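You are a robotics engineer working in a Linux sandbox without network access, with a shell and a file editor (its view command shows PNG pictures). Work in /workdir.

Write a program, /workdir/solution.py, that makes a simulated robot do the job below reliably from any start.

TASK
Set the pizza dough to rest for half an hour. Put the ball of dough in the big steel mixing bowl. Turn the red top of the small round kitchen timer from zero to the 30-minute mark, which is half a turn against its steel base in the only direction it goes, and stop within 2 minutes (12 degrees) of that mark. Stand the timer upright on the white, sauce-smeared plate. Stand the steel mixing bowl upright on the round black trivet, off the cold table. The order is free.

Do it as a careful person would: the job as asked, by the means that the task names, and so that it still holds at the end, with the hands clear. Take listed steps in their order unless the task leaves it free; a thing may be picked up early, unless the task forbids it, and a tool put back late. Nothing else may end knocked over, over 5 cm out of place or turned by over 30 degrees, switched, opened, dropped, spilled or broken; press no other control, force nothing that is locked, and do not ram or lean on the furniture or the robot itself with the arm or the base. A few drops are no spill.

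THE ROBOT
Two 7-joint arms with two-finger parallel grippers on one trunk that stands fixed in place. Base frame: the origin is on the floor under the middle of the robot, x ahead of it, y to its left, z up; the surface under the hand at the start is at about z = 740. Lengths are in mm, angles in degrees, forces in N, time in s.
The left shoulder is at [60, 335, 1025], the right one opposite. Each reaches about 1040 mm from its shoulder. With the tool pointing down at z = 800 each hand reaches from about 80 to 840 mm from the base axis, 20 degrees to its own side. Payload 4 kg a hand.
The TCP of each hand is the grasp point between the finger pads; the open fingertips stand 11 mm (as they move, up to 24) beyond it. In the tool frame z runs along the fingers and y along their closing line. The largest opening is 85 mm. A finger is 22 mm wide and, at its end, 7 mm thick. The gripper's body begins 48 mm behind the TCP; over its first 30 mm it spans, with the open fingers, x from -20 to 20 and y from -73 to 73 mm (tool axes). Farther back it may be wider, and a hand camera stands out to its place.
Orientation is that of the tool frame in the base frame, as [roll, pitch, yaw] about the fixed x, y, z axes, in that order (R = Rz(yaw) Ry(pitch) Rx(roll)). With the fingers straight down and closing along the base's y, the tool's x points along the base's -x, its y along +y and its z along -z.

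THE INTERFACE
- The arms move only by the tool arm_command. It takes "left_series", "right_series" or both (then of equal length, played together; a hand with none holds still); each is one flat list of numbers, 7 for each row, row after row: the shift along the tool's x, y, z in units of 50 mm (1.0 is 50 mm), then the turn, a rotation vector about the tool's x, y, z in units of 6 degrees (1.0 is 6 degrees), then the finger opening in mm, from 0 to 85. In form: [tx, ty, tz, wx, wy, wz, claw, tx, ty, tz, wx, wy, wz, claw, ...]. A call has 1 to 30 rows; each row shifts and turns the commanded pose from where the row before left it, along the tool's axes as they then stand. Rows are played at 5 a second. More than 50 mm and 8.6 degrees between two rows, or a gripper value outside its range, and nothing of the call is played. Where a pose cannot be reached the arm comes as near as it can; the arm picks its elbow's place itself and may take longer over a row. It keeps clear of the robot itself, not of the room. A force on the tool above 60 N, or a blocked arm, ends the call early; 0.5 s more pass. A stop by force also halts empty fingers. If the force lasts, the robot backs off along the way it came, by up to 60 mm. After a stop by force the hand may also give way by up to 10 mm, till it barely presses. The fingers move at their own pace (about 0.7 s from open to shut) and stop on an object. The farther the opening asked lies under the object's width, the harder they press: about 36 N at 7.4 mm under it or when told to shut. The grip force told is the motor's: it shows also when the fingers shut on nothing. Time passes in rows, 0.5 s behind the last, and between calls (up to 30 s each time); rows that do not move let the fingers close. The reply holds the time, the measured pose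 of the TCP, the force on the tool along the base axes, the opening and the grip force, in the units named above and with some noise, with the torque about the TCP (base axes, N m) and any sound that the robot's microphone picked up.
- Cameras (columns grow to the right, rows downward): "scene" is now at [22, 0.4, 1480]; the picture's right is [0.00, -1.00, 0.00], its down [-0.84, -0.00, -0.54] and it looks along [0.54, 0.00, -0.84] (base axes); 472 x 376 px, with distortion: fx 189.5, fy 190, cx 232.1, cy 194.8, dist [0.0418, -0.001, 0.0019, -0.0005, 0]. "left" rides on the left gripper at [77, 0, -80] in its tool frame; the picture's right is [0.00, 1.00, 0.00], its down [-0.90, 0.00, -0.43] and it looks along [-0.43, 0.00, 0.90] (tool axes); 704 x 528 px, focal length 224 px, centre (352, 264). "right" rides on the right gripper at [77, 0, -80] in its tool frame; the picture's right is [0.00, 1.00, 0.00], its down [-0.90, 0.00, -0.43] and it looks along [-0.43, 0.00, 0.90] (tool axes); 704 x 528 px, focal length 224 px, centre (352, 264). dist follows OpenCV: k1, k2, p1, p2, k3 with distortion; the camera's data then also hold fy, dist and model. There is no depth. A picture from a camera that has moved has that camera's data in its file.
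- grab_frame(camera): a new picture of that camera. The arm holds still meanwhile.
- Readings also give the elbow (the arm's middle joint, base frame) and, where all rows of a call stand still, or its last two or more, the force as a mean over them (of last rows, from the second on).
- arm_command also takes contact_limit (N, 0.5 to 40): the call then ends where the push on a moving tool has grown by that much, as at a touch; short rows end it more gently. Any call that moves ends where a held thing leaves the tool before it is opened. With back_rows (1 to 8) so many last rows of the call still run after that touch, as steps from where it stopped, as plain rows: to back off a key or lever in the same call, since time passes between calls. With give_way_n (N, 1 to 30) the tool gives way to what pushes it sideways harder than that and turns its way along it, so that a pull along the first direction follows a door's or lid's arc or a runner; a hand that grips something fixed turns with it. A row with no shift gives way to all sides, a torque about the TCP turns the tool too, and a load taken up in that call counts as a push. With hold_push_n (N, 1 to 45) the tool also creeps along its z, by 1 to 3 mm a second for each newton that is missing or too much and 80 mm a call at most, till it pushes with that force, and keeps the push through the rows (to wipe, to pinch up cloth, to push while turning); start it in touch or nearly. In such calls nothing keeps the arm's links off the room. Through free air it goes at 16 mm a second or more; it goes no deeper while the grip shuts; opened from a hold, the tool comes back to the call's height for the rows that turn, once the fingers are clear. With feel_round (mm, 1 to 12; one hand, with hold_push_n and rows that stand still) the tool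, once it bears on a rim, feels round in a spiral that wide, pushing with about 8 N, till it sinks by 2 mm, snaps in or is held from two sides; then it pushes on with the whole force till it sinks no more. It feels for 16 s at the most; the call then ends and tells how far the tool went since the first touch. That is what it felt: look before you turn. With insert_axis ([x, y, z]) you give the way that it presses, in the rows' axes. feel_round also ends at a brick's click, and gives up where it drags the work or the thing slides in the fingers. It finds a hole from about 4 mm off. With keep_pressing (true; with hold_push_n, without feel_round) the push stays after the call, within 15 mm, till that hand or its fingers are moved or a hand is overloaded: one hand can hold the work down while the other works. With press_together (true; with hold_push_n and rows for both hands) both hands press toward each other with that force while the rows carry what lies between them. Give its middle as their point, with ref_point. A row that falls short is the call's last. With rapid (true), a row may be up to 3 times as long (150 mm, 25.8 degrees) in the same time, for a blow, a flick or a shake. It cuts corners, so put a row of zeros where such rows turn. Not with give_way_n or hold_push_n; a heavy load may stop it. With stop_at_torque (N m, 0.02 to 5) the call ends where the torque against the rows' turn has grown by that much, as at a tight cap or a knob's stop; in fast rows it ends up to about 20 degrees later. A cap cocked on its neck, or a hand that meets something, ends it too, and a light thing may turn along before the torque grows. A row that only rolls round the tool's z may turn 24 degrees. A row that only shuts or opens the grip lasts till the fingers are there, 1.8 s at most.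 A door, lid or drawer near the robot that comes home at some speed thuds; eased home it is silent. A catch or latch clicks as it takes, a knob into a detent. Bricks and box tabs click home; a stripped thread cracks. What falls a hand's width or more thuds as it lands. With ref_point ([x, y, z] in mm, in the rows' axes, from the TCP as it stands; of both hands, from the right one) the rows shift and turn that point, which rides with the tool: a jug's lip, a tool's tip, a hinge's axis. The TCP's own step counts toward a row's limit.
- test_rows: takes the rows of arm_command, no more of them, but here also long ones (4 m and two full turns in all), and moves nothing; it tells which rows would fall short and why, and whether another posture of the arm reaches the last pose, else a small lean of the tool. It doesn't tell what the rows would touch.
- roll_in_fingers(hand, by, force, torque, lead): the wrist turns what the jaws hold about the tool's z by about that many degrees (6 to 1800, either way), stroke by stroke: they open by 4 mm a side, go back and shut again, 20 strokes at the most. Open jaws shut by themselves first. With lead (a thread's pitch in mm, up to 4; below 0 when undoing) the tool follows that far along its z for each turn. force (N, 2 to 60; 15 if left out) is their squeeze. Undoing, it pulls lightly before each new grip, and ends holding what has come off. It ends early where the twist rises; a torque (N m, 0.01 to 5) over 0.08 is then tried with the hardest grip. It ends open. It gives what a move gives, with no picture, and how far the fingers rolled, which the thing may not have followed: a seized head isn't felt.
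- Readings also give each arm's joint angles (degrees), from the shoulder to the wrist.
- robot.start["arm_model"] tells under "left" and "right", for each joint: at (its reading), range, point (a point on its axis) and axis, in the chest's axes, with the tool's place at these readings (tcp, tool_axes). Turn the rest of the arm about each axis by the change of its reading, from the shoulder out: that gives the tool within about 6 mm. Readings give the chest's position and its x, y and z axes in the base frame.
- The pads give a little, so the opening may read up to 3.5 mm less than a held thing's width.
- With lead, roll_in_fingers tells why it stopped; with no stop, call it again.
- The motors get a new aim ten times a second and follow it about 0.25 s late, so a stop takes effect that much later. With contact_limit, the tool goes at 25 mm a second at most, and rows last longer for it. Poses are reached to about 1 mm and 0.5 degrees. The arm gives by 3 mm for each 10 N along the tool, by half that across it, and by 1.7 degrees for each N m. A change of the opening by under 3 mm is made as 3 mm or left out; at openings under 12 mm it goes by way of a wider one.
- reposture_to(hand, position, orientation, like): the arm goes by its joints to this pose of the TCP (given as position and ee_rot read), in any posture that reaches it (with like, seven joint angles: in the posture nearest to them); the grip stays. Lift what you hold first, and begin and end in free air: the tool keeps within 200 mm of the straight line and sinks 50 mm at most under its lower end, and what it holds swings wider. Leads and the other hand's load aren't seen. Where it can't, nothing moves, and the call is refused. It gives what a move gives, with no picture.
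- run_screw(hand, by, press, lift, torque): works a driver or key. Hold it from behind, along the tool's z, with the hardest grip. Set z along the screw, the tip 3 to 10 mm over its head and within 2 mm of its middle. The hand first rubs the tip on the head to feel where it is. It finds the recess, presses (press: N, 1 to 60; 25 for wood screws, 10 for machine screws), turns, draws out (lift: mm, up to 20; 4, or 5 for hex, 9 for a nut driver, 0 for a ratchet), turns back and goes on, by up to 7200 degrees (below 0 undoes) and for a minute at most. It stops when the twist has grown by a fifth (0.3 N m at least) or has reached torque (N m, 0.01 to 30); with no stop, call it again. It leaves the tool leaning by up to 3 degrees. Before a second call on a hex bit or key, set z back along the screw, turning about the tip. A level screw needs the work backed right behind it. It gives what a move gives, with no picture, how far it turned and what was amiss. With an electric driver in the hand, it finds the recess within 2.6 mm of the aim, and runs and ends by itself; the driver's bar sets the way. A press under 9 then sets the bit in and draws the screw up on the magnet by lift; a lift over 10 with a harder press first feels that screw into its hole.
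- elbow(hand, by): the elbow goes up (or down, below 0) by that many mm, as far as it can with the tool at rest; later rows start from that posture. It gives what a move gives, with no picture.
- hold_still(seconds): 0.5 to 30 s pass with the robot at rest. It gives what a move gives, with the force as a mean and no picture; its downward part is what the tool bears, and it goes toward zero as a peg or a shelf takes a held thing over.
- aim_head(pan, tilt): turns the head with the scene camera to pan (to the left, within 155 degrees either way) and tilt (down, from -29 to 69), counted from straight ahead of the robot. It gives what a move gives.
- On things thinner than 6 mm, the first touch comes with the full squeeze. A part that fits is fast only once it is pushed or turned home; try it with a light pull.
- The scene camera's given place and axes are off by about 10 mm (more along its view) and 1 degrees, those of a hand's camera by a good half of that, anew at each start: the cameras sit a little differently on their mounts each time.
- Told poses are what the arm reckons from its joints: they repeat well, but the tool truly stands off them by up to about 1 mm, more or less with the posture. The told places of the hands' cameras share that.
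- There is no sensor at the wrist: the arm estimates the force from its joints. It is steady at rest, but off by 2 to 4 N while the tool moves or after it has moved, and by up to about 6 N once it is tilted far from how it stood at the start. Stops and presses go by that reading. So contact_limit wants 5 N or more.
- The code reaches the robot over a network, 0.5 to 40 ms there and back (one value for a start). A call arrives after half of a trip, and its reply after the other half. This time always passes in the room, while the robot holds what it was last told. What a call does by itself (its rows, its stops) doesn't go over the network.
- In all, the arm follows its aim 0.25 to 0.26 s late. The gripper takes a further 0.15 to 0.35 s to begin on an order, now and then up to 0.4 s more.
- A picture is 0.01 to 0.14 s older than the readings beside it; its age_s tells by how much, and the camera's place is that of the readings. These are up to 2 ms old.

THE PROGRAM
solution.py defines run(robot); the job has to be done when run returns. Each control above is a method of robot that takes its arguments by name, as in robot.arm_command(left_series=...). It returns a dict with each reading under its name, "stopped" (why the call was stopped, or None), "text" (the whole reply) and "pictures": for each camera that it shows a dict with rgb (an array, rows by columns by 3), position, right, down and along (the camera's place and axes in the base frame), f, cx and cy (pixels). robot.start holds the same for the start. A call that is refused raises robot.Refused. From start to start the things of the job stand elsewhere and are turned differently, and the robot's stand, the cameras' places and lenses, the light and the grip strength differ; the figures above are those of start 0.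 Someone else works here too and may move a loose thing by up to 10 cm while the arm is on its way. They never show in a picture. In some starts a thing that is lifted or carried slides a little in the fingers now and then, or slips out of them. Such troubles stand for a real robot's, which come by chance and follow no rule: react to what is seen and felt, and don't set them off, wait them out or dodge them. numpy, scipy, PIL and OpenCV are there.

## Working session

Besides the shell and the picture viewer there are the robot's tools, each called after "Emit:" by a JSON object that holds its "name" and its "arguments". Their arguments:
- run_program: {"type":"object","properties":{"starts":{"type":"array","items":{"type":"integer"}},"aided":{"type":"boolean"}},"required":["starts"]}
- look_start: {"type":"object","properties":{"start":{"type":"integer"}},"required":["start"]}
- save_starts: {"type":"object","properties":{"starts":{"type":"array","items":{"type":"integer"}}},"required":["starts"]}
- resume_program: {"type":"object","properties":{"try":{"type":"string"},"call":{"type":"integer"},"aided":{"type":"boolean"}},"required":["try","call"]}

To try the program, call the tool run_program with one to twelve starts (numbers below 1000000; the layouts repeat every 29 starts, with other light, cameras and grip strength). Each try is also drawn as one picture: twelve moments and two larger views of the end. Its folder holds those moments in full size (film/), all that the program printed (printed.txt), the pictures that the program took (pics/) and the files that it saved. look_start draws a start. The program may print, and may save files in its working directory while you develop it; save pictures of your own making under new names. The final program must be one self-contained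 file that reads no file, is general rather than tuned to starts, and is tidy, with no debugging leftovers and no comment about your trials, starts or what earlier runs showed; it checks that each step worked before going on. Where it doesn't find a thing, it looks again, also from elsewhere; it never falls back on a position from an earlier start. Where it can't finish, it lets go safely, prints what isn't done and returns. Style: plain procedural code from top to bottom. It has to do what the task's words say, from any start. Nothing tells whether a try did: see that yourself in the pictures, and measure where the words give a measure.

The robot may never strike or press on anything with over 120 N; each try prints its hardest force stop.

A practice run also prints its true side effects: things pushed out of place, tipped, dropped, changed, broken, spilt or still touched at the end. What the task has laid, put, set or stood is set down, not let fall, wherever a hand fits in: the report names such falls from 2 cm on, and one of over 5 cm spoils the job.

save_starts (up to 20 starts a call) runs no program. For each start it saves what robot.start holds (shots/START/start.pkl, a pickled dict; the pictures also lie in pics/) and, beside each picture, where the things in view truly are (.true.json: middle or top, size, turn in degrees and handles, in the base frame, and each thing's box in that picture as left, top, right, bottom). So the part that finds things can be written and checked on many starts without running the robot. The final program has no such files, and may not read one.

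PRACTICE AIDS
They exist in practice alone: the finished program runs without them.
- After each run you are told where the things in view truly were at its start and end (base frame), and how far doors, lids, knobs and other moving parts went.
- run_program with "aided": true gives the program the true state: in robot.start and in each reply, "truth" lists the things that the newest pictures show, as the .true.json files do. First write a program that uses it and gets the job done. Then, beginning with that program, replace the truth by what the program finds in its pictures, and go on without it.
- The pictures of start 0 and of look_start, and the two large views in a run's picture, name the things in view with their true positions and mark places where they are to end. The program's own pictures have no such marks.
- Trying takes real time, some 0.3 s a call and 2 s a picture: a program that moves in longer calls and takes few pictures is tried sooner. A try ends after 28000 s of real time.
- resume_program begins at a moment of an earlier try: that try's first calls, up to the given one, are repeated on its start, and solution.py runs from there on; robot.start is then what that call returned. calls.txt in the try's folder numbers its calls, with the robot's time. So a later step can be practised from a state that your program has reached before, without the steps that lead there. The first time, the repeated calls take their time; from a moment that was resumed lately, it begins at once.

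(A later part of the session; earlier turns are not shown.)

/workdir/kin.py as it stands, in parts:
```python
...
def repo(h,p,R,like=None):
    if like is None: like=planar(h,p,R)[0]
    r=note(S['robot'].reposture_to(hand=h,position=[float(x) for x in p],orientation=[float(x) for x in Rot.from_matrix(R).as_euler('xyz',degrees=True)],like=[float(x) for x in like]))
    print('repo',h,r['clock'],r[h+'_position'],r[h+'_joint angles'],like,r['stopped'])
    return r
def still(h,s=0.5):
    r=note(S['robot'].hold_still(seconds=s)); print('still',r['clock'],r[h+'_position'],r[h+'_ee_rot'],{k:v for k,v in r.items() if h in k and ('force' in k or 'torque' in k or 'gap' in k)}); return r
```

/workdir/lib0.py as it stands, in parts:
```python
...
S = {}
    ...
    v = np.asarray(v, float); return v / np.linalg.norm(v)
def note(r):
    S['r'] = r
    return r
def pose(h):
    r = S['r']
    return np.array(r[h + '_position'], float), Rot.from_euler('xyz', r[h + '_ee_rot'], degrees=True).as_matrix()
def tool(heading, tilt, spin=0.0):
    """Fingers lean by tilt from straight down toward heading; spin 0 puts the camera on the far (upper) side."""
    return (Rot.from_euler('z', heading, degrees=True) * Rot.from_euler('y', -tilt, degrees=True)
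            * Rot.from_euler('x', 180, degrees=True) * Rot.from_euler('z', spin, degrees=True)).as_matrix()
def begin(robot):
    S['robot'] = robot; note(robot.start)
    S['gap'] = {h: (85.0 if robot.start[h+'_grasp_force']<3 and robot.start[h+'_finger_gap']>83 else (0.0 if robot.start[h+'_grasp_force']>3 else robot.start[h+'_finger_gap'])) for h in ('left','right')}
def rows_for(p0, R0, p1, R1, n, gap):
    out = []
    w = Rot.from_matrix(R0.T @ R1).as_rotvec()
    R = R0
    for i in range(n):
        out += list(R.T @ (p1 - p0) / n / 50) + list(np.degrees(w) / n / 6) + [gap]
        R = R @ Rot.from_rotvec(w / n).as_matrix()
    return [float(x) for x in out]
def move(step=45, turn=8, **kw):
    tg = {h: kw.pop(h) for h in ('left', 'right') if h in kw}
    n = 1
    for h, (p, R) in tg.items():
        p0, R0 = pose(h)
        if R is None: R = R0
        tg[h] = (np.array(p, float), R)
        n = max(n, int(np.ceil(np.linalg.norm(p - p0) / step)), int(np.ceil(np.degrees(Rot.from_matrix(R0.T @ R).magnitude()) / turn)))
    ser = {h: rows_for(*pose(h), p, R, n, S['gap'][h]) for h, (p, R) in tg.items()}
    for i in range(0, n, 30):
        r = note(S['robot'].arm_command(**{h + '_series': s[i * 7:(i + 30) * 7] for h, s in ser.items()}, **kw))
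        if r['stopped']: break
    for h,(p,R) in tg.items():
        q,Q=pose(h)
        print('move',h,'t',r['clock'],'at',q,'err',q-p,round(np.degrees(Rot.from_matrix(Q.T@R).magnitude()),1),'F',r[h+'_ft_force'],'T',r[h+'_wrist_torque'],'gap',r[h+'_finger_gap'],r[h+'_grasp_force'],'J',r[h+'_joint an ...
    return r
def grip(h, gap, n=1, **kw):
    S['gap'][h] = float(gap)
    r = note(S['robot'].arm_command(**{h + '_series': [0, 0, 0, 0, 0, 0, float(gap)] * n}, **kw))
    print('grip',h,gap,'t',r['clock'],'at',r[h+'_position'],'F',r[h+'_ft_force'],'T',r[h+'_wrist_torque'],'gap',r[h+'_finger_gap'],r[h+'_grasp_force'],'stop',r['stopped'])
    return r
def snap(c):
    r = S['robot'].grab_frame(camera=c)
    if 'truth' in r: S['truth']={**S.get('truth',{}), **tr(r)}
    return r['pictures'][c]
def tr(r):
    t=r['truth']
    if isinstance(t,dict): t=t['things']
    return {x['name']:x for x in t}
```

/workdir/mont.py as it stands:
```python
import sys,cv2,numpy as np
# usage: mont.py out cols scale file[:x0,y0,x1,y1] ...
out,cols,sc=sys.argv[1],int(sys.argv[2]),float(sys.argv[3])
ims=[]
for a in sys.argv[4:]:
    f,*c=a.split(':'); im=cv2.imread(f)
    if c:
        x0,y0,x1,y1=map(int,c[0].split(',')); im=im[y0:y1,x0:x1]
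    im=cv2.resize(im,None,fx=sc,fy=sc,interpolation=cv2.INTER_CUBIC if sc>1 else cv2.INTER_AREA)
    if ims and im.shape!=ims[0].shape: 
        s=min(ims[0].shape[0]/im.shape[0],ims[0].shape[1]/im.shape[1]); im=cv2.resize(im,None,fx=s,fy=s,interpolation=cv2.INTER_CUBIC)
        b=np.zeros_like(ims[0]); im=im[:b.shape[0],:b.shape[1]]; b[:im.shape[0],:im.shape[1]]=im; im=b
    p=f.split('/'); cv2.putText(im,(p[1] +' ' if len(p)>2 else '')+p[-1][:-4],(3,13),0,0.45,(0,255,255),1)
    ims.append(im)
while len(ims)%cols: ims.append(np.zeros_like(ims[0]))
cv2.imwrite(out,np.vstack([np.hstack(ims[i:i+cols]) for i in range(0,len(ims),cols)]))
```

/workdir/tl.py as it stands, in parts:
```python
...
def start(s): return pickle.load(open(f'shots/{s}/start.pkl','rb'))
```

View /workdir/pics/a.png

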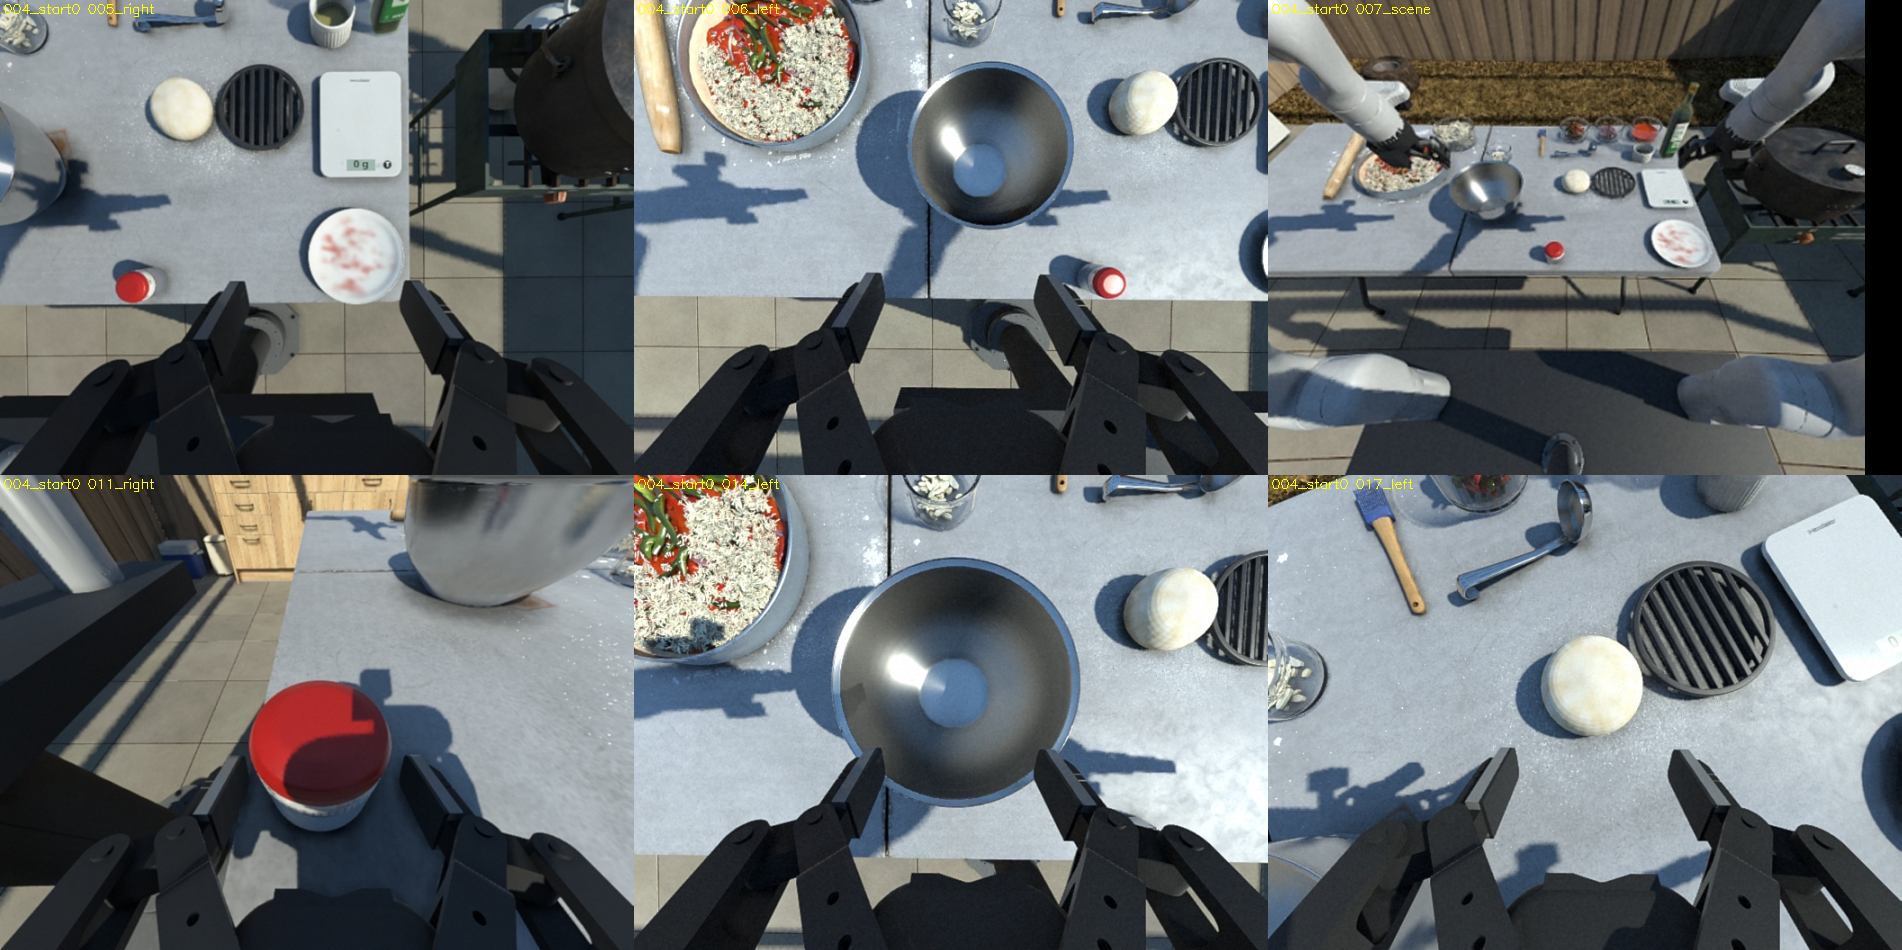

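View /workdir/pics/b.png

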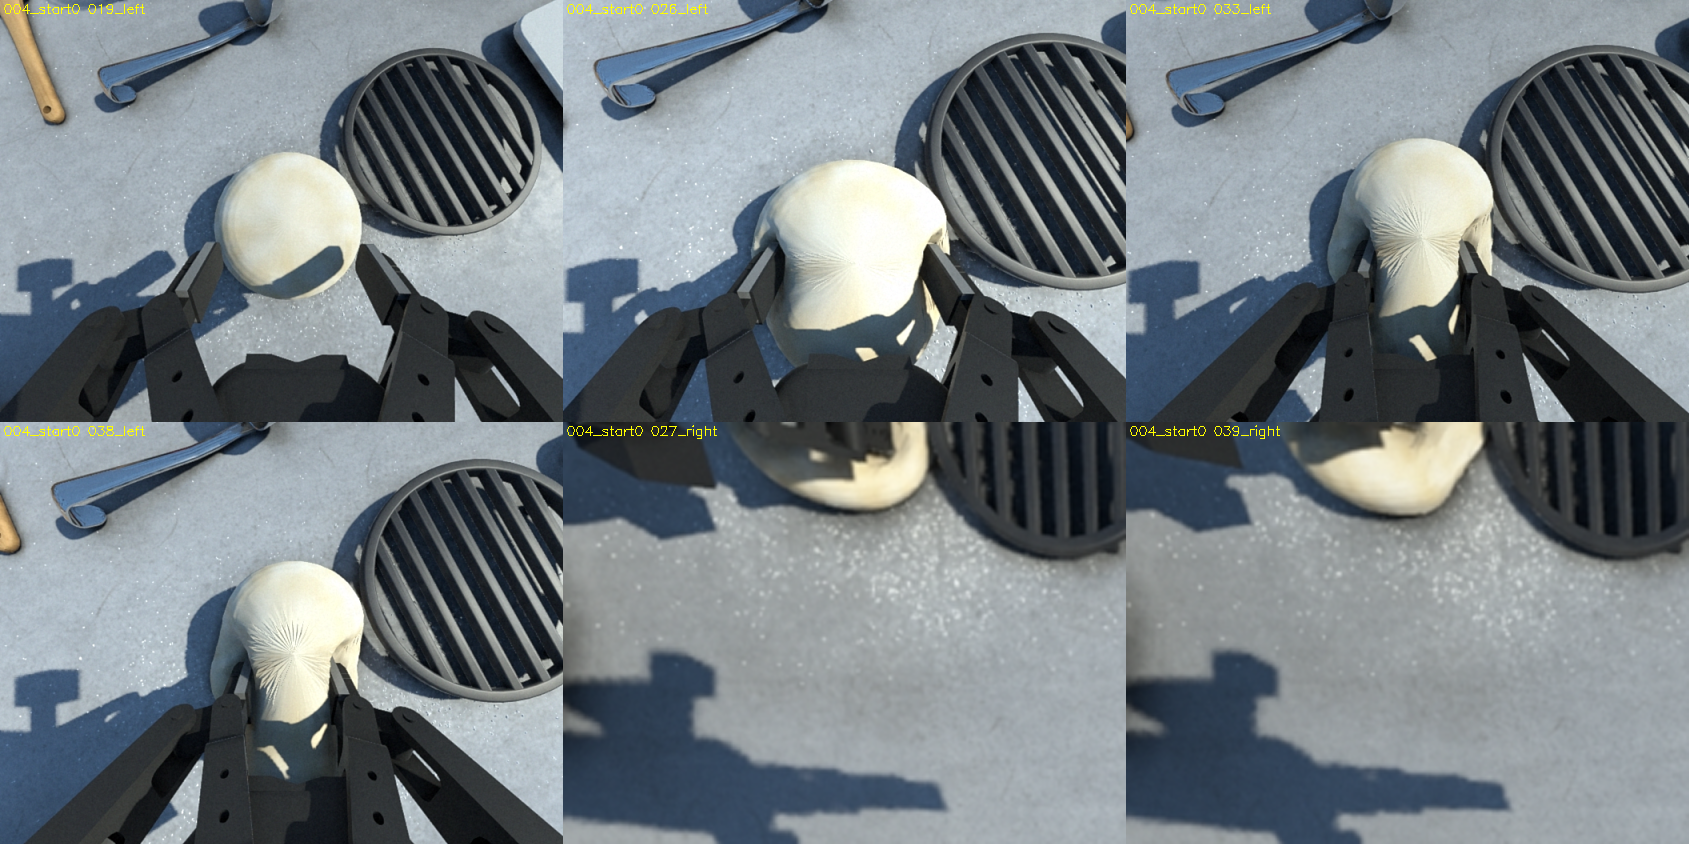

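```bash
cd /workdir; cat > e3.py <<'E'
def brief(r):
    print([l for l in r['text'].split('\n') if not l.startswith(('left','right','chest','head'))], time.time()-T0)
T0=time.time()
def run(robot):
    begin(robot); print(robot.start.keys())
    S['gap']['left']=40
    R=pose('left')[1]
    brief(move(left=(pose('left')[0]+[0,0,40],R),step=8))
    brief(still('left'))
    brief(move(left=(pose('left')[0]+[0,0,30],R),step=8))
    brief(still('left',2))
    print(tr(S['r'])['dough ball'])
    brief(still('left',4))
    print(tr(S['r'])['dough ball'])
    brief(move(left=([760,0,950],R),step=30))
    snap('right'); snap('scene'); snap('left')
    print(tr(S['r'])['dough ball'])
    brief(move(left=([685,276,950],tool(-5,15)),step=30))
    print(tr(S['r'])['dough ball'])
    brief(move(left=([685,276,830],None),step=30))
    brief(move(left=([685,276,770],None),step=30,contact_limit=6))
    print(tr(S['r'])['dough ball'])
    brief(grip('left',80))
    snap('left')
    brief(move(left=([660,276,950],None),step=30))
    snap('left')
    print(tr(S['r'])['dough ball'])
    still('left')
E
cat lib0.py kin.py e3.py > solution.py; tail -8 runs/004_start0/calls.txt
```

```text
25 43.5 s arm_command
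26 45.2 s arm_command
27 45.2 s grab_frame
28 45.3 s grab_frame
29 47.3 s arm_command
30 48.3 s hold_still
31 48.3 s grab_frame
32 48.3 s grab_frame
```

Emit:
{"name": "resume_program", "arguments": {"try": "runs/004_start0", "call": 28, "aided": true}}

```text
start 0: the program ran to its end; ended at 70 s after 17 calls; force stops 0; side effects: none; picture: runs/005_start0/film.png
truly, at the start (base frame, mm): dough ball middle [820.0, -50.0, 765.0]; steel mixing bowl middle [690.0, 276.0, 802.0], turned 62.0 degrees; dial middle [460.0, 31.0, 788.0], turned to 0.0 degrees (shut 0.0, open 355.0); kitchen timer middle [460.0, 31.0, 757.0], turned 78.0 degrees; side plate middle [513.0, -408.0, 750.0], turned -105.0 degrees; trivet middle [828.0, -212.0, 749.0], turned 179.0 degrees
truly, at the end (base frame, mm): dough ball middle [829.0, -52.0, 763.0]; steel mixing bowl middle [690.0, 276.0, 802.0], turned 62.0 degrees; dial middle [457.0, -26.0, 788.0], turned to 0.0 degrees (shut 0.0, open 355.0); kitchen timer middle [457.0, -26.0, 757.0], turned 78.0 degrees; side plate middle [513.0, -408.0, 750.0], turned -105.0 degrees; trivet middle [828.0, -212.0, 749.0], turned 179.0 degrees; kitchen scale tare button middle [704.0, -475.0, 759.0], slid to -0.0 (shut 0.0, open 2.0); small glass bowl middle [1003.0, 299.0, 764.0], turned -90.0 degrees; kitchen scale middle [790.0, -420.0, 749.0], turned -90.0 degrees; red pepper strip middle [779.0, 621.0, 757.0], turned -90.0 degrees; red pepper strip middle [917.0, 544.0, 757.0], turned -90.0 degrees; green pepper strip middle [865.0, 590.0, 759.0], turned -90.0 degrees; green pepper strip middle [819.0, 622.0, 762.0], turned -90.0 degrees; red pepper strip middle [810.0, 623.0, 758.0], turned -90.0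 degrees; green pepper strip middle [762.0, 655.0, 759.0], turned -90.0 degrees; onion sliver middle [937.0, 556.0, 756.0], turned -90.0 degrees
truly, parts that move: dial turns from 0 (shut) to 355 (open) degrees: 0 at the start, 0 to 0 on the way, 0 at the end; kitchen scale tare button slides from 0 (shut) to 2 (open) mm: -0 at the start, -0 to -0 on the way, -0 at the end
259305000305
{'name': 'dough ball', 'centre': [829.0, -52.0, 763.0], 'corners': [[897.0, -56.0, 755.0], [817.0, 10.0, 752.0], [759.0, -49.0, 762.0], [841.0, -117.0, 752.0]], 'top_z': 800.0}
move left t 57.6 at [815.  -43.  829.2] err [  55.   -43.  -120.8] 0.3 F [1.8, 0.2, -1.3] T [-0.04, 0.02, -0.1] gap 41.2 0.1 J [22.7, 65.4, -9.1, 46.2, 10.6, 36.0, -3.7] stop stopped in row 1 (left hand): the held thing left the tool; the commanded pose is now the measured one 
['clock: 57.6', 'stopped in row 1 (left hand): the held thing left the tool; the commanded pose is now the measured one'] 304.75656247138977
{'name': 'dough ball', 'centre': [829.0, -52.0, 763.0], 'corners': [[898.0, -56.0, 755.0], [817.0, 11.0, 751.0], [758.0, -49.0, 762.0], [841.0, -117.0, 752.0]], 'top_z': 800.0}
move left t 60.8 at [685.5 276.5 950.2] err [0.5 0.5 0.2] 0.4 F [2.0, 0.4, -0.1] T [0.08, -0.02, -0.07] gap 41.2 0.1 J [1.2, 37.2, -6.3, 73.9, 4.7, 53.8, -2.8] stop None 
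['clock: 60.8'] 311.3139774799347
{'name': 'dough ball', 'centre': [829.0, -52.0, 763.0], 'corners': [[898.0, -56.0, 755.0], [817.0, 11.0, 751.0], [758.0, -49.0, 762.0], [841.0, -117.0, 752.0]], 'top_z': 799.0}
move left t 62.3 at [684.7 275.3 830.4] err [-0.3 -0.7  0.4] 0.3 F [0.7, 0.4, 2.6] T [0.09, 0.16, -0.05] gap 41.2 0.1 J [2.0, 45.4, -5.0, 82.4, 5.7, 37.4, -3.9] stop None 
['clock: 62.3'] 312.6091160774231
move left t 65.2 at [685.  276.5 769.1] err [ 0.   0.5 -0.9] 0.1 F [1.2, -0.7, 0.5] T [0.2, 0.17, 0.12] gap 41.2 0.1 J [2.3, 50.9, -4.2, 84.3, 6.1, 30.0, -4.3] stop None 
['clock: 65.2'] 315.2859616279602
{'name': 'dough ball', 'centre': [829.0, -52.0, 763.0], 'corners': [[898.0, -56.0, 755.0], [817.0, 11.0, 751.0], [758.0, -49.0, 762.0], [841.0, -117.0, 752.0]], 'top_z': 799.0}
grip left 80 t 66.6 at [685.0, 276.5, 769.1] F [1.0, -0.6, 0.5] T [0.2, 0.16, 0.12] gap 80.0 0.0 stop None
['clock: 66.6'] 316.4974584579468
move left t 68.5 at [658.9 275.7 950.8] err [-1.1 -0.3  0.8] 0.1 F [1.2, 0.4, 0.4] T [0.14, 0.12, -0.1] gap 80.0 0.0 J [1.6, 33.9, -5.8, 79.7, 4.4, 51.6, -3.1] stop None 
['clock: 68.5'] 318.75559282302856
{'name': 'dough ball', 'centre': [829.0, -52.0, 763.0], 'corners': [[898.0, -56.0, 755.0], [817.0, 11.0, 751.0], [758.0, -49.0, 762.0], [841.0, -117.0, 752.0]], 'top_z': 799.0}
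still 69.5 [659.1, 275.4, 950.2] [180.0, -14.9, -5.2] {'left_ft_force': [1.1, 0.6, 0.5], 'left_mean force': [1.11, 0.45, 0.45], 'left_wrist_torque': [0.12, 0.12, -0.1], 'left_finger_gap': 80.0, 'left_grasp_force': 0.0}
```

```bash
cd /workdir; D=$(ls -d runs/* | tail -1); echo $D; head -c 3800 $D/printed.txt | tail -c 3200; python3 mont.py pics/a.png 3 0.8 $(ls $D/pics/*.png | tail -5)
```

```text
runs/005_start0
top None 
['clock: 47.3'] 259.0403015613556
still 48.3 [822.6, -50.3, 778.6] [-179.7, -30.8, -27.4] {'left_ft_force': [-0.6, -1.3, -3.4], 'left_mean force': [-0.34, -1.51, -3.85], 'left_wrist_torque': [0.27, -0.04, -0.03], 'left_finger_gap': 41.6, 'left_grasp_force': 7.3}
['clock: 48.3'] 263.880175113678
move left t 49.6 at [817.5 -48.  789.2] err [ -5.1   2.3 -19.4] 1.5 F [1.3, 0.6, -6.0] T [0.0, 0.03, -0.27] gap 41.2 5.0 J [23.2, 70.0, -9.1, 42.4, 10.6, 36.7, -3.6] stop None 
['clock: 49.6'] 270.6984062194824
still 52.1 [822.3, -50.1, 808.8] [179.4, -32.7, -26.9] {'left_ft_force': [1.3, 0.1, -5.4], 'left_mean force': [1.14, -0.06, -5.47], 'left_wrist_torque': [0.06, -0.01, -0.03], 'left_finger_gap': 40.7, 'left_grasp_force': 5.1}
['clock: 52.1'] 281.8082196712494
{'name': 'dough ball', 'centre': [832.0, -57.0, 788.0], 'corners': [[898.0, -58.0, 778.0], [805.0, 3.0, 789.0], [762.0, -46.0, 798.0], [842.0, -121.0, 773.0]], 'top_z': 827.0}
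still 56.7 [822.8, -50.2, 809.4] [179.7, -33.0, -27.1] {'left_ft_force': [1.3, -0.6, 0.0], 'left_mean force': [1.19, -0.07, -4.17], 'left_wrist_torque': [0.13, 0.03, 0.04], 'left_finger_gap': 41.2, 'left_grasp_force': 0.0}
['clock: 56.7'] 301.4259305000305
{'name': 'dough ball', 'centre': [829.0, -52.0, 763.0], 'corners': [[897.0, -56.0, 755.0], [817.0, 10.0, 752.0], [759.0, -49.0, 762.0], [841.0, -117.0, 752.0]], 'top_z': 800.0}
move left t 57.6 at [815.  -43.  829.2] err [  55.   -43.  -120.8] 0.3 F [1.8, 0.2, -1.3] T [-0.04, 0.02, -0.1] gap 41.2 0.1 J [22.7, 65.4, -9.1, 46.2, 10.6, 36.0, -3.7] stop stopped in row 1 (left hand): the held thing left the tool; the commanded pose is now the measured one 
['clock: 57.6', 'stopped in row 1 (left hand): the held thing left the tool; the commanded pose is now the measured one'] 304.75656247138977
{'name': 'dough ball', 'centre': [829.0, -52.0, 763.0], 'corners': [[898.0, -56.0, 755.0], [817.0, 11.0, 751.0], [758.0, -49.0, 762.0], [841.0, -117.0, 752.0]], 'top_z': 800.0}
move left t 60.8 at [685.5 276.5 950.2] err [0.5 0.5 0.2] 0.4 F [2.0, 0.4, -0.1] T [0.08, -0.02, -0.07] gap 41.2 0.1 J [1.2, 37.2, -6.3, 73.9, 4.7, 53.8, -2.8] stop None 
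['clock: 60.8'] 311.3139774799347
{'name': 'dough ball', 'centre': [829.0, -52.0, 763.0], 'corners': [[898.0, -56.0, 755.0], [817.0, 11.0, 751.0], [758.0, -49.0, 762.0], [841.0, -117.0, 752.0]], 'top_z': 799.0}
move left t 62.3 at [684.7 275.3 830.4] err [-0.3 -0.7  0.4] 0.3 F [0.7, 0.4, 2.6] T [0.09, 0.16, -0.05] gap 41.2 0.1 J [2.0, 45.4, -5.0, 82.4, 5.7, 37.4, -3.9] stop None 
['clock: 62.3'] 312.6091160774231
move left t 65.2 at [685.  276.5 769.1] err [ 0.   0.5 -0.9] 0.1 F [1.2, -0.7, 0.5] T [0.2, 0.17, 0.12] gap 41.2 0.1 J [2.3, 50.9, -4.2, 84.3, 6.1, 30.0, -4.3] stop None 
['clock: 65.2'] 315.2859616279602
{'name': 'dough ball', 'centre': [829.0, -52.0, 763.0], 'corners': [[898.0, -56.0, 755.0], [817.0, 11.0, 751.0], [758.0, -49.0, 762.0], [841.0, -117.0, 752.0]], 'top_z': 799.0}
grip left 80 t 66.6 at [685.0, 276.5, 769.1] F [1.0, -0.6, 0.5] T [0.2, 0.16, 0.12] gap 80.0 0.0 stop None
['clock: 66.6'] 316.4974584579468
move left t 68.5 at [658.9 275.7 950.8] err [-1.1 -0.3  0.8] 0.1 F [1.2, 0.4, 0.4] T [0.14, 0.12, -0.1] ga
```

View /workdir/pics/a.png

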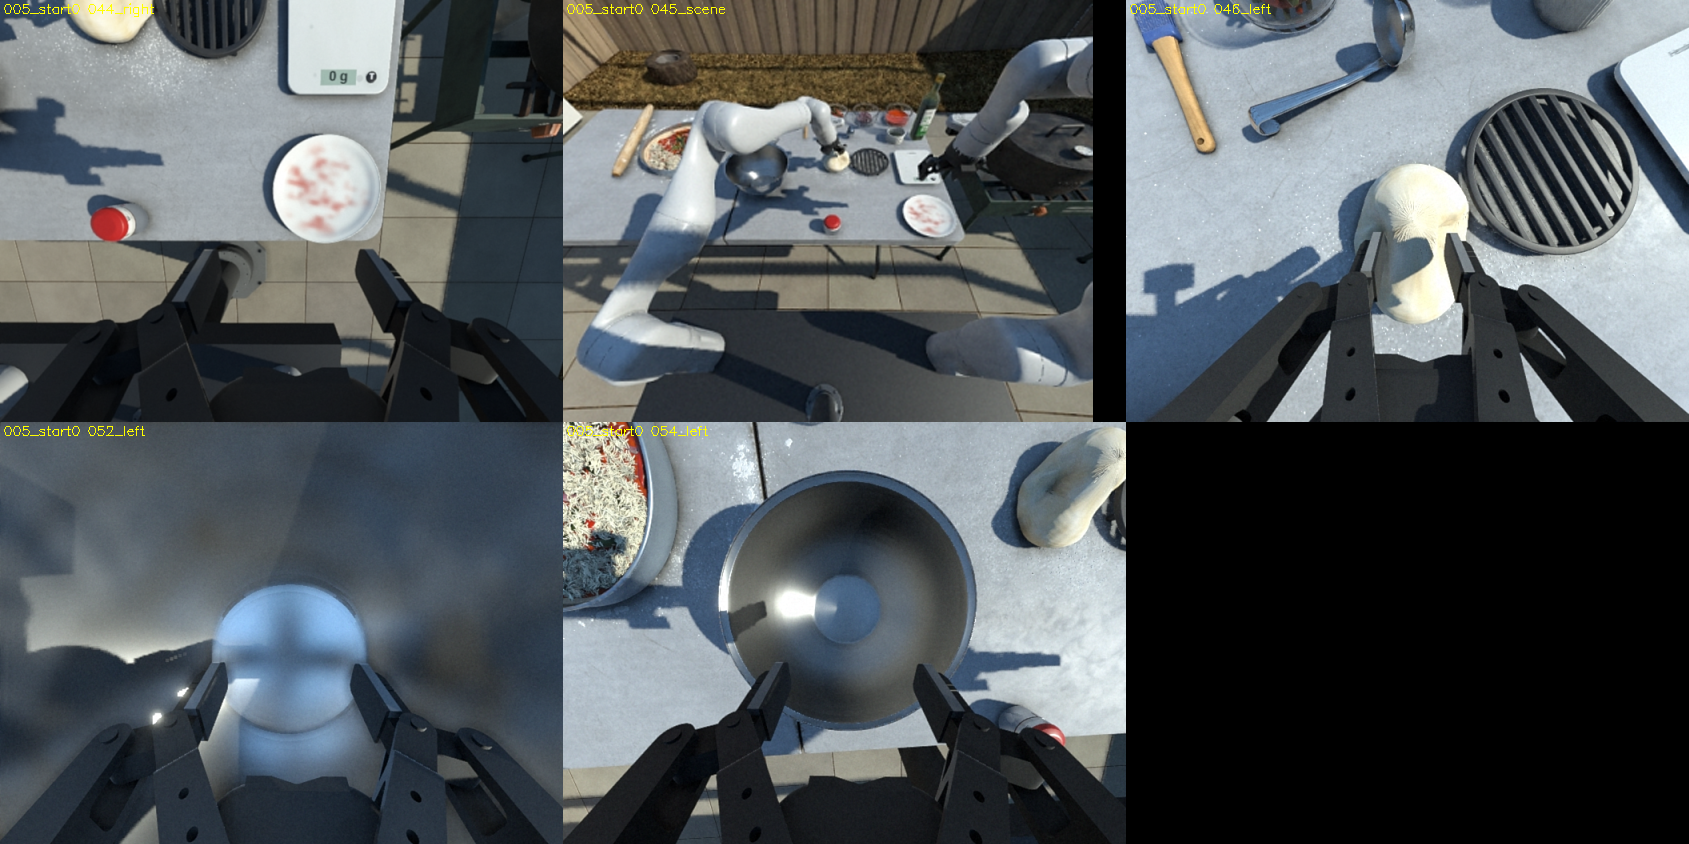

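```bash
cd /workdir; python3 - <<'E'
s=open('lib0.py').read()
s=s.replace("""def note(r):
    S['r'] = r
    return r
""","""def note(r, sync=()):
    S['r'] = r
    extra=[l for l in r['text'].split('\\n') if not l.startswith(('left_','right_','chest','head','clock','left joints','right joints'))]
    if extra: print('   >>',extra)
    for h in sync: S['cmd'][h]=pose(h)
    return r
""").replace("S['robot'] = robot; note(robot.start)","S['robot'] = robot; S['cmd']={}; note(robot.start,('left','right')); S['model']=robot.start.get('arm_model')")
s=s.replace("p0, R0 = pose(h)\n        if R","p0, R0 = S['cmd'][h]\n        if R").replace("rows_for(*pose(h)","rows_for(*S['cmd'][h]")
s=s.replace("""        if r['stopped']: break
""","""        if r['stopped'] or 'commanded pose' in r['text']: break
    for h in tg: S['cmd'][h]=pose(h) if (r['stopped'] or 'commanded pose' in r['text']) else tg[h]
""").replace(""",'stop',r['stopped'], r.get('sound',''))""",")")
s+='''
def tt(*names):
    T=tr(S['r'])
    for n in names:
        if n in T: print('   T',{k:v for k,v in T[n].items() if k in ('name','centre','yaw','tilt','now','foot_top_z','top_z')})
'''
open('lib0.py','w').write(s)
s=open('kin.py').read()
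s=s.replace("like=[float(x) for x in like]))","like=[float(x) for x in like]),(h,))")
open('kin.py','w').write(s)
E
cat > e4.py <<'E'
def run(robot):
    begin(robot)
    repo('left',[520,330,1080],tool(0,25))
    repo('right',[520,-330,1080],tool(0,25))
    snap('scene')
    t=np.array(S['truth']['kitchen timer']['centre'])
    move(right=(t+[0,0,110],tool(40,0))); snap('right')
    t=np.array(S['truth']['kitchen timer']['centre'])
    for H in (-80,40,160):
        R=tool(H,-25)
        move(right=(t+[0,0,85],tool(H,0)))
        move(right=(t+[0,0,72],R)); snap('right')
        move(right=(t+[0,0,85],tool(H,0)))
    t=np.array(S['truth']['kitchen timer']['centre'])
    move(right=([t[0],t[1],800],tool(160,0)),step=15)
    grip('right',0); snap('right'); tt('dial','kitchen timer')
    p=S['cmd']['right'][0]
    move(right=(p,tool(130,0)),turn=4); tt('dial','kitchen timer')
    H=130
    for f in (5,10,15,20,30):
        grip('right',0,5,hold_push_n=f)
        H-=30
        move(right=(p,tool(H,0)),turn=4,hold_push_n=f); tt('dial','kitchen timer'); print(S['r']['right_ee_rot'])
    snap('right')
    grip('right',85); tt('dial','kitchen timer'); print(S['r']['right_ee_rot'])
    move(right=(p+[0,0,80],None))
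    still('right',10); tt('dial','kitchen timer')
    move(right=([520,-330,1000],tool(0,25)))
    snap('left')
    b=np.array(S['truth']['steel mixing bowl']['centre'])
    R=tool(0,15,90)
    g=np.array([b[0]-122,b[1],852])
    grip('left',50)
    move(left=(g-R[:,2]*70,R)); snap('left')
    b=np.array(S['truth']['steel mixing bowl']['centre']); g=np.array([b[0]-122,b[1],852])
    move(left=(g-R[:,2]*70,R))
    move(left=(g,R),contact_limit=8)
    grip('left',0); snap('left'); tt('steel mixing bowl')
    move(left=(g+[0,0,40],R),step=8); still('left',1); tt('steel mixing bowl')
    snap('left'); snap('right')
    move(left=(g,R),step=8)
    grip('left',50)
    move(left=(g-R[:,2]*70,R))
E
cat lib0.py kin.py e4.py > solution.py
```

```text
(no output)
```

Emit:
{"name": "run_program", "arguments": {"starts": [2], "aided": true}}

```text
start 2: the program ran to its end; ended at 95 s after 51 calls; force stops 0; side effects: none; picture: runs/006_start2/film.png
truly, at the start (base frame, mm): dough ball middle [820.0, 0.0, 765.0]; steel mixing bowl middle [715.0, 293.0, 802.0], turned 63.0 degrees; dial middle [511.0, 20.0, 788.0], turned to 0.0 degrees (shut 0.0, open 355.0); kitchen timer middle [511.0, 20.0, 757.0], turned 170.0 degrees; side plate middle [507.0, -257.0, 750.0], turned -153.0 degrees; trivet middle [800.0, -180.0, 749.0], turned -90.0 degrees
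truly, at the end (base frame, mm): dough ball middle [820.0, 0.0, 765.0]; steel mixing bowl middle [719.0, 297.0, 802.0], turned 65.0 degrees; dial middle [519.0, 21.0, 788.0], turned to 72.5 degrees (shut 0.0, open 355.0); kitchen timer middle [519.0, 21.0, 757.0], turned 66.0 degrees; side plate middle [507.0, -257.0, 750.0], turned -153.0 degrees; trivet middle [800.0, -180.0, 749.0], turned -90.0 degrees; kitchen scale tare button middle [704.0, -425.0, 759.0], slid to -0.0 (shut 0.0, open 2.0); kitchen scale middle [790.0, -370.0, 749.0], turned -90.0 degrees
truly, parts that move: dial turns from 0 (shut) to 355 (open) degrees: 0 at the start, 0 to 76.1 on the way, 72.5 at the end; kitchen scale tare button slides from 0 (shut) to 2 (open) mm: -0 at the start, -0 to -0 on the way, -0 at the end
 849.9] err [  0.3   1.2 -30.1] 0.2 F [-1.4, -0.1, 1.3] T [0.05, -0.17, 0.15] gap 85.2 0.0 J [42.8, 45.6, 9.5, 75.3, -8.0, 59.6, -51.9]
still 74.4 [511.3, 21.2, 849.9] [-179.8, 0.0, -19.9] {'right_ft_force': [-1.5, -0.1, 1.4], 'right_mean force': [-1.38, -0.13, 1.35], 'right_wrist_torque': [0.05, -0.18, 0.17], 'right_finger_gap': 85.2, 'right_grasp_force': 0.1}
   T {'name': 'dial', 'centre': [519.0, 21.0, 788.0], 'now': 74.6}
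   T {'name': 'kitchen timer', 'centre': [519.0, 21.0, 757.0], 'yaw': 66.0, 'tilt': 0, 'foot_top_z': [740.0, 774.0]}
move right t 77.5 at [ 520.9 -328.7  970.7] err [  0.9   1.3 -29.3] 0.1 F [0.4, 2.0, 1.4] T [-0.13, 0.16, -0.26] gap 85.2 0.1 J [7.0, 10.5, 8.2, 116.0, -3.9, 28.7, 3.7]
grip left 50 t 78.8 at [520.0, 330.1, 1080.2] F [1.9, 0.3, 1.6] T [0.05, 0.4, 0.07] gap 50.4 0.1 stop None
move left t 81.7 at [574.7 292.9 919.3] err [-0.2 -0.1 -0.3] 0.5 F [0.4, -0.8, 2.1] T [0.06, 0.09, 0.05] gap 50.4 0.0 J [-7.0, 27.1, -16.6, 99.7, 14.1, 40.2, 73.8]
move left t 82.5 at [574.4 293.1 919.6] err [-0.5  0.1 -0. ] 0.3 F [0.5, -0.9, 2.1] T [0.06, 0.12, 0.06] gap 50.4 0.0 J [-7.1, 27.0, -16.6, 99.8, 14.0, 40.1, 73.7]
move left t 85.8 at [592.6 292.4 851.5] err [-0.4 -0.6 -0.5] 0.3 F [-1.1, 0.1, 1.3] T [0.0, -0.05, 0.15] gap 50.4 0.0 J [-4.7, 34.8, -13.5, 101.2, 17.4, 31.1, 70.8]
grip left 0 t 88.0 at [592.9, 292.6, 852.1] F [1.1, 0.2, 2.4] T [-0.1, 0.68, -0.12] gap 15.6 26.2 stop None
   T {'name': 'steel mixing bowl', 'centre': [720.0, 298.0, 807.0], 'yaw': 66.0, 'tilt': 2, 'foot_top_z': [740.0, 875.0]}
move left t 90.3 at [592.5 292.8 891.3] err [-0.5 -0.2 -0.7] 0.5 F [1.5, -1.2, -2.6] T [0.13, 0.75, 0.12] gap 15.6 25.6 J [-6.1, 31.4, -15.6, 98.4, 15.7, 37.5, 72.6]
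still 91.8 [592.5, 292.8, 891.5] [-165.4, -0.1, -90.2] {'left_ft_force': [1.7, -1.0, -2.4], 'left_mean force': [1.7, -0.96, -2.46], 'left_wrist_torque': [0.08, 0.75, 0.08], 'left_finger_gap': 15.6, 'left_grasp_force': 26.0}
   T {'name': 'steel mixing bowl', 'centre': [720.0, 298.0, 848.0], 'yaw': 66.0, 'tilt': 2, 'foot_top_z': [778.0, 917.0]}
move left t 93.3 at [592.5 292.3 851.1] err [-0.5 -0.7 -0.9] 0.5 F [1.3, -0.8, -1.9] T [0.11, 0.75, 0.17] gap 15.6 26.0 J [-4.7, 34.9, -13.7, 101.0, 17.7, 31.3, 70.5]
grip left 50 t 94.4 at [592.5, 291.9, 852.3] F [1.5, -1.3, 1.5] T [0.27, 0.35, 0.06] gap 50.1 0.0 stop None
move left t 95.3 at [573.9 292.4 919.8] err [-1.  -0.6  0.2] 0.1 F [2.8, -1.0, -0.5] T [0.11, 0.37, 0.12] gap 50.1 0.1 J [-7.3, 27.0, -17.2, 100.0, 14.8, 40.1, 72.9]
```

```bash
cd /workdir; D=$(ls -d runs/* | tail -1); echo $D; sed -n '12,62p' $D/printed.txt | sed 's/ J \[.*//' ; python3 mont.py pics/a.png 3 0.9 $(ls $D/pics/*.png | grep -v 000_ | tail -n +3)
```

```text
runs/006_start2
move right t 37.7 at [511.2  21.4 842.3] err [0.2 1.4 0.3] 0.2 F [1.1, 1.4, 2.2] T [-0.25, 0.07, 0.21] gap 85.2 0.3
move right t 38.8 at [510.9  21.1 800.3] err [-0.1  1.1  0.3] 0.2 F [-1.0, -1.4, 1.2] T [0.23, -0.23, 0.32] gap 85.2 0.0
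grip right 0 t 40.6 at [511.1, 21.4, 800.7] F [-1.3, -1.3, 1.0] T [0.16, -0.26, 0.23] gap 61.2 25.7 stop None
   T {'name': 'dial', 'centre': [511.0, 21.0, 788.0], 'now': 0.0}
   T {'name': 'kitchen timer', 'centre': [511.0, 21.0, 757.0], 'yaw': 169.0, 'tilt': 0, 'foot_top_z': [740.0, 775.0]}
move right t 42.7 at [511.4  20.6 800.7] err [0.4 0.6 0.7] 0.2 F [-2.1, 1.2, 2.3] T [-0.32, -0.37, 0.08] gap 61.2 25.8
   T {'name': 'dial', 'centre': [512.0, 20.0, 788.0], 'now': 0.1}
   T {'name': 'kitchen timer', 'centre': [512.0, 20.0, 757.0], 'yaw': 139.0, 'tilt': 0, 'foot_top_z': [740.0, 775.0]}
grip right 0 t 44.2 at [511.5, 21.4, 800.7] F [0.2, 1.0, 3.9] T [-0.25, -0.29, 0.05] gap 61.2 25.9 stop None
move right t 46.3 at [511.   21.3 800.6] err [0.  1.3 0.6] 0.5 F [-2.1, -1.0, 6.5] T [0.27, -0.15, 0.04] gap 61.2 25.5
   T {'name': 'dial', 'centre': [511.0, 21.0, 788.0], 'now': 4.0}
   T {'name': 'kitchen timer', 'centre': [511.0, 21.0, 757.0], 'yaw': 113.0, 'tilt': 0, 'foot_top_z': [740.0, 775.0]}
[179.8, -0.4, 99.9]
grip right 0 t 47.8 at [511.3, 21.8, 800.6] F [-3.2, -0.3, 8.6] T [0.09, -0.51, -0.05] gap 61.2 25.8 stop None
move right t 49.9 at [512.6  22.8 800.2] err [1.6 2.8 0.2] 0.6 F [-0.3, 1.6, 7.0] T [-0.01, -0.22, 0.12] gap 61.2 25.4
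   T {'name': 'dial', 'centre': [513.0, 23.0, 788.0], 'now': 16.9}
   T {'name': 'kitchen timer', 'centre': [513.0, 23.0, 757.0], 'yaw': 96.0, 'tilt': 0, 'foot_top_z': [740.0, 775.0]}
[179.8, -0.6, 70.1]
grip right 0 t 51.4 at [512.7, 22.8, 800.0] F [-1.7, 2.1, 13.5] T [-0.36, -0.5, 0.14] gap 61.2 26.4 stop None
move right t 53.5 at [512.9  22.9 799.7] err [ 1.9  2.9 -0.3] 0.5 F [-0.8, -1.1, 16.7] T [-0.09, -0.25, -0.1] gap 61.2 26.6
   T {'name': 'dial', 'centre': [513.0, 23.0, 788.0], 'now': 45.7}
   T {'name': 'kitchen timer', 'centre': [513.0, 23.0, 757.0], 'yaw': 95.0, 'tilt': 0, 'foot_top_z': [740.0, 774.0]}
[-179.9, -0.5, 40.1]
grip right 0 t 55.0 at [512.9, 22.8, 799.6] F [-1.8, -0.5, 20.1] T [-0.25, -0.14, 0.01] gap 61.2 25.6 stop None
move right t 57.1 at [513.   22.7 799.1] err [ 2.   2.7 -0.9] 0.8 F [-5.3, -2.0, 21.7] T [-0.29, -0.42, 0.37] gap 61.2 26.3
   T {'name': 'dial', 'centre': [513.0, 23.0, 788.0], 'now': 75.5}
   T {'name': 'kitchen timer', 'centre': [513.0, 23.0, 757.0], 'yaw': 95.0, 'tilt': 0, 'foot_top_z': [740.0, 774.0]}
[-179.6, -0.7, 10.1]
grip right 0 t 58.6 at [513.6, 23.0, 791.9] F [-3.7, -1.0, 25.7] T [-0.56, -0.27, 0.35] gap 61.2 25.3 stop None
move right t 60.7 at [520.6  21.3 790.7] err [ 9.6  1.3 -9.3] 0.7 F [4.3, -3.3, 27.8] T [-0.68, 0.17, 0.32] gap 61.6 25.6
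   T {'name': 'dial', 'centre': [520.0, 22.0, 788.0], 'now': 76.1}
   T {'name': 'kitchen timer', 'centre': [520.0, 22.0, 757.0], 'yaw': 66.0, 'tilt': 0, 'foot_top_z': [740.0, 775.0]}
[-179.9, -0.7, -19.8]
grip right 85 t 62.3 at [520.9, 21.9, 790.4] F [-1.9, -1.3, -0.2] T [0.22, -0.3, 0.1] gap 85.2 0.3 stop None
   T {'name': 'dial', 'centre': [519.0, 21.0, 788.0], 'now': 75.8}
   T {'name': 'kitchen timer', 'centre': [519.0, 21.0, 757.0], 'yaw': 66.0, 'tilt': 0, 'foot_top_z': [740.0, 774.0]}
[180.0, -0.6, -19.9]
move right t 63.9 at [511.3  21.2 849.9] err [  0.3   1.2 -30.1] 0.2 F [-1.4, -0.1, 1.3] T [0.05, -0.17, 0.15] gap 85.2 0.0
still 74.4 [511.3, 21.2, 849.9] [-179.8, 0.0, -19.9] {'right_ft_force': [-1.5, -0.1, 1.4], 'right_mean force': [-1.38, -0.13, 1.35], 'right_wrist_torque': [0.05, -0.18, 0.17], 'right_finger_gap': 85.2, 'right_grasp_force': 0.1}
   T {'name': 'dial', 'centre': [519.0, 21.0, 788.0], 'now': 74.6}
   T {'name': 'kitchen timer', 'centre': [519.0, 21.0, 757.0], 'yaw': 66.0, 'tilt': 0, 'foot_top_z': [740.0, 774.0]}
move right t 77.5 at [ 520.9 -328.7  970.7] err [  0.9   1.3 -29.3] 0.1 F [0.4, 2.0, 1.4] T [-0.13, 0.16, -0.26] gap 85.2 0.1
grip left 50 t 78.8 at [520.0, 330.1, 1080.2] F [1.9, 0.3, 1.6] T [0.05, 0.4, 0.07] gap 50.4 0.1 stop None
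move left t 81.7 at [574.7 292.9 919.3] err [-0.2 -0.1 -0.3] 0.5 F [0.4, -0.8, 2.1] T [0.06, 0.09, 0.05] gap 50.4 0.0
move left t 82.5 at [574.4 293.1 919.6] err [-0.5  0.1 -0. ] 0.3 F [0.5, -0.9, 2.1] T [0.06, 0.12, 0.06] gap 50.4 0.0
move left t 85.8 at [592.6 292.4 851.5] err [-0.4 -0.6 -0.5] 0.3 F [-1.1, 0.1, 1.3] T [0.0, -0.05, 0.15] gap 50.4 0.0
grip left 0 t 88.0 at [592.9, 292.6, 852.1] F [1.1, 0.2, 2.4] T [-0.1, 0.68, -0.12] gap 15.6 26.2 stop None
   T {'name': 'steel mixing bowl', 'centre': [720.0, 298.0, 807.0], 'yaw': 66.0, 'tilt': 2, 'foot_top_z': [740.0, 875.0]}
move left t 90.3 at [592.5 292.8 891.3] err [-0.5 -0.2 -0.7] 0.5 F [1.5, -1.2, -2.6] T [0.13, 0.75, 0.12] gap 15.6 25.6
still 91.8 [592.5, 292.8, 891.5] [-165.4, -0.1, -90.2] {'left_ft_force': [1.7, -1.0, -2.4], 'left_mean force': [1.7, -0.96, -2.46], 'left_wrist_torque': [0.08, 0.75, 0.08], 'left_finger_gap': 15.6, 'left_grasp_force': 26.0}
   T {'name': 'steel mixing bowl', 'centre': [720.0, 298.0, 848.0], 'yaw': 66.0, 'tilt': 2, 'foot_top_z': [778.0, 917.0]}
```

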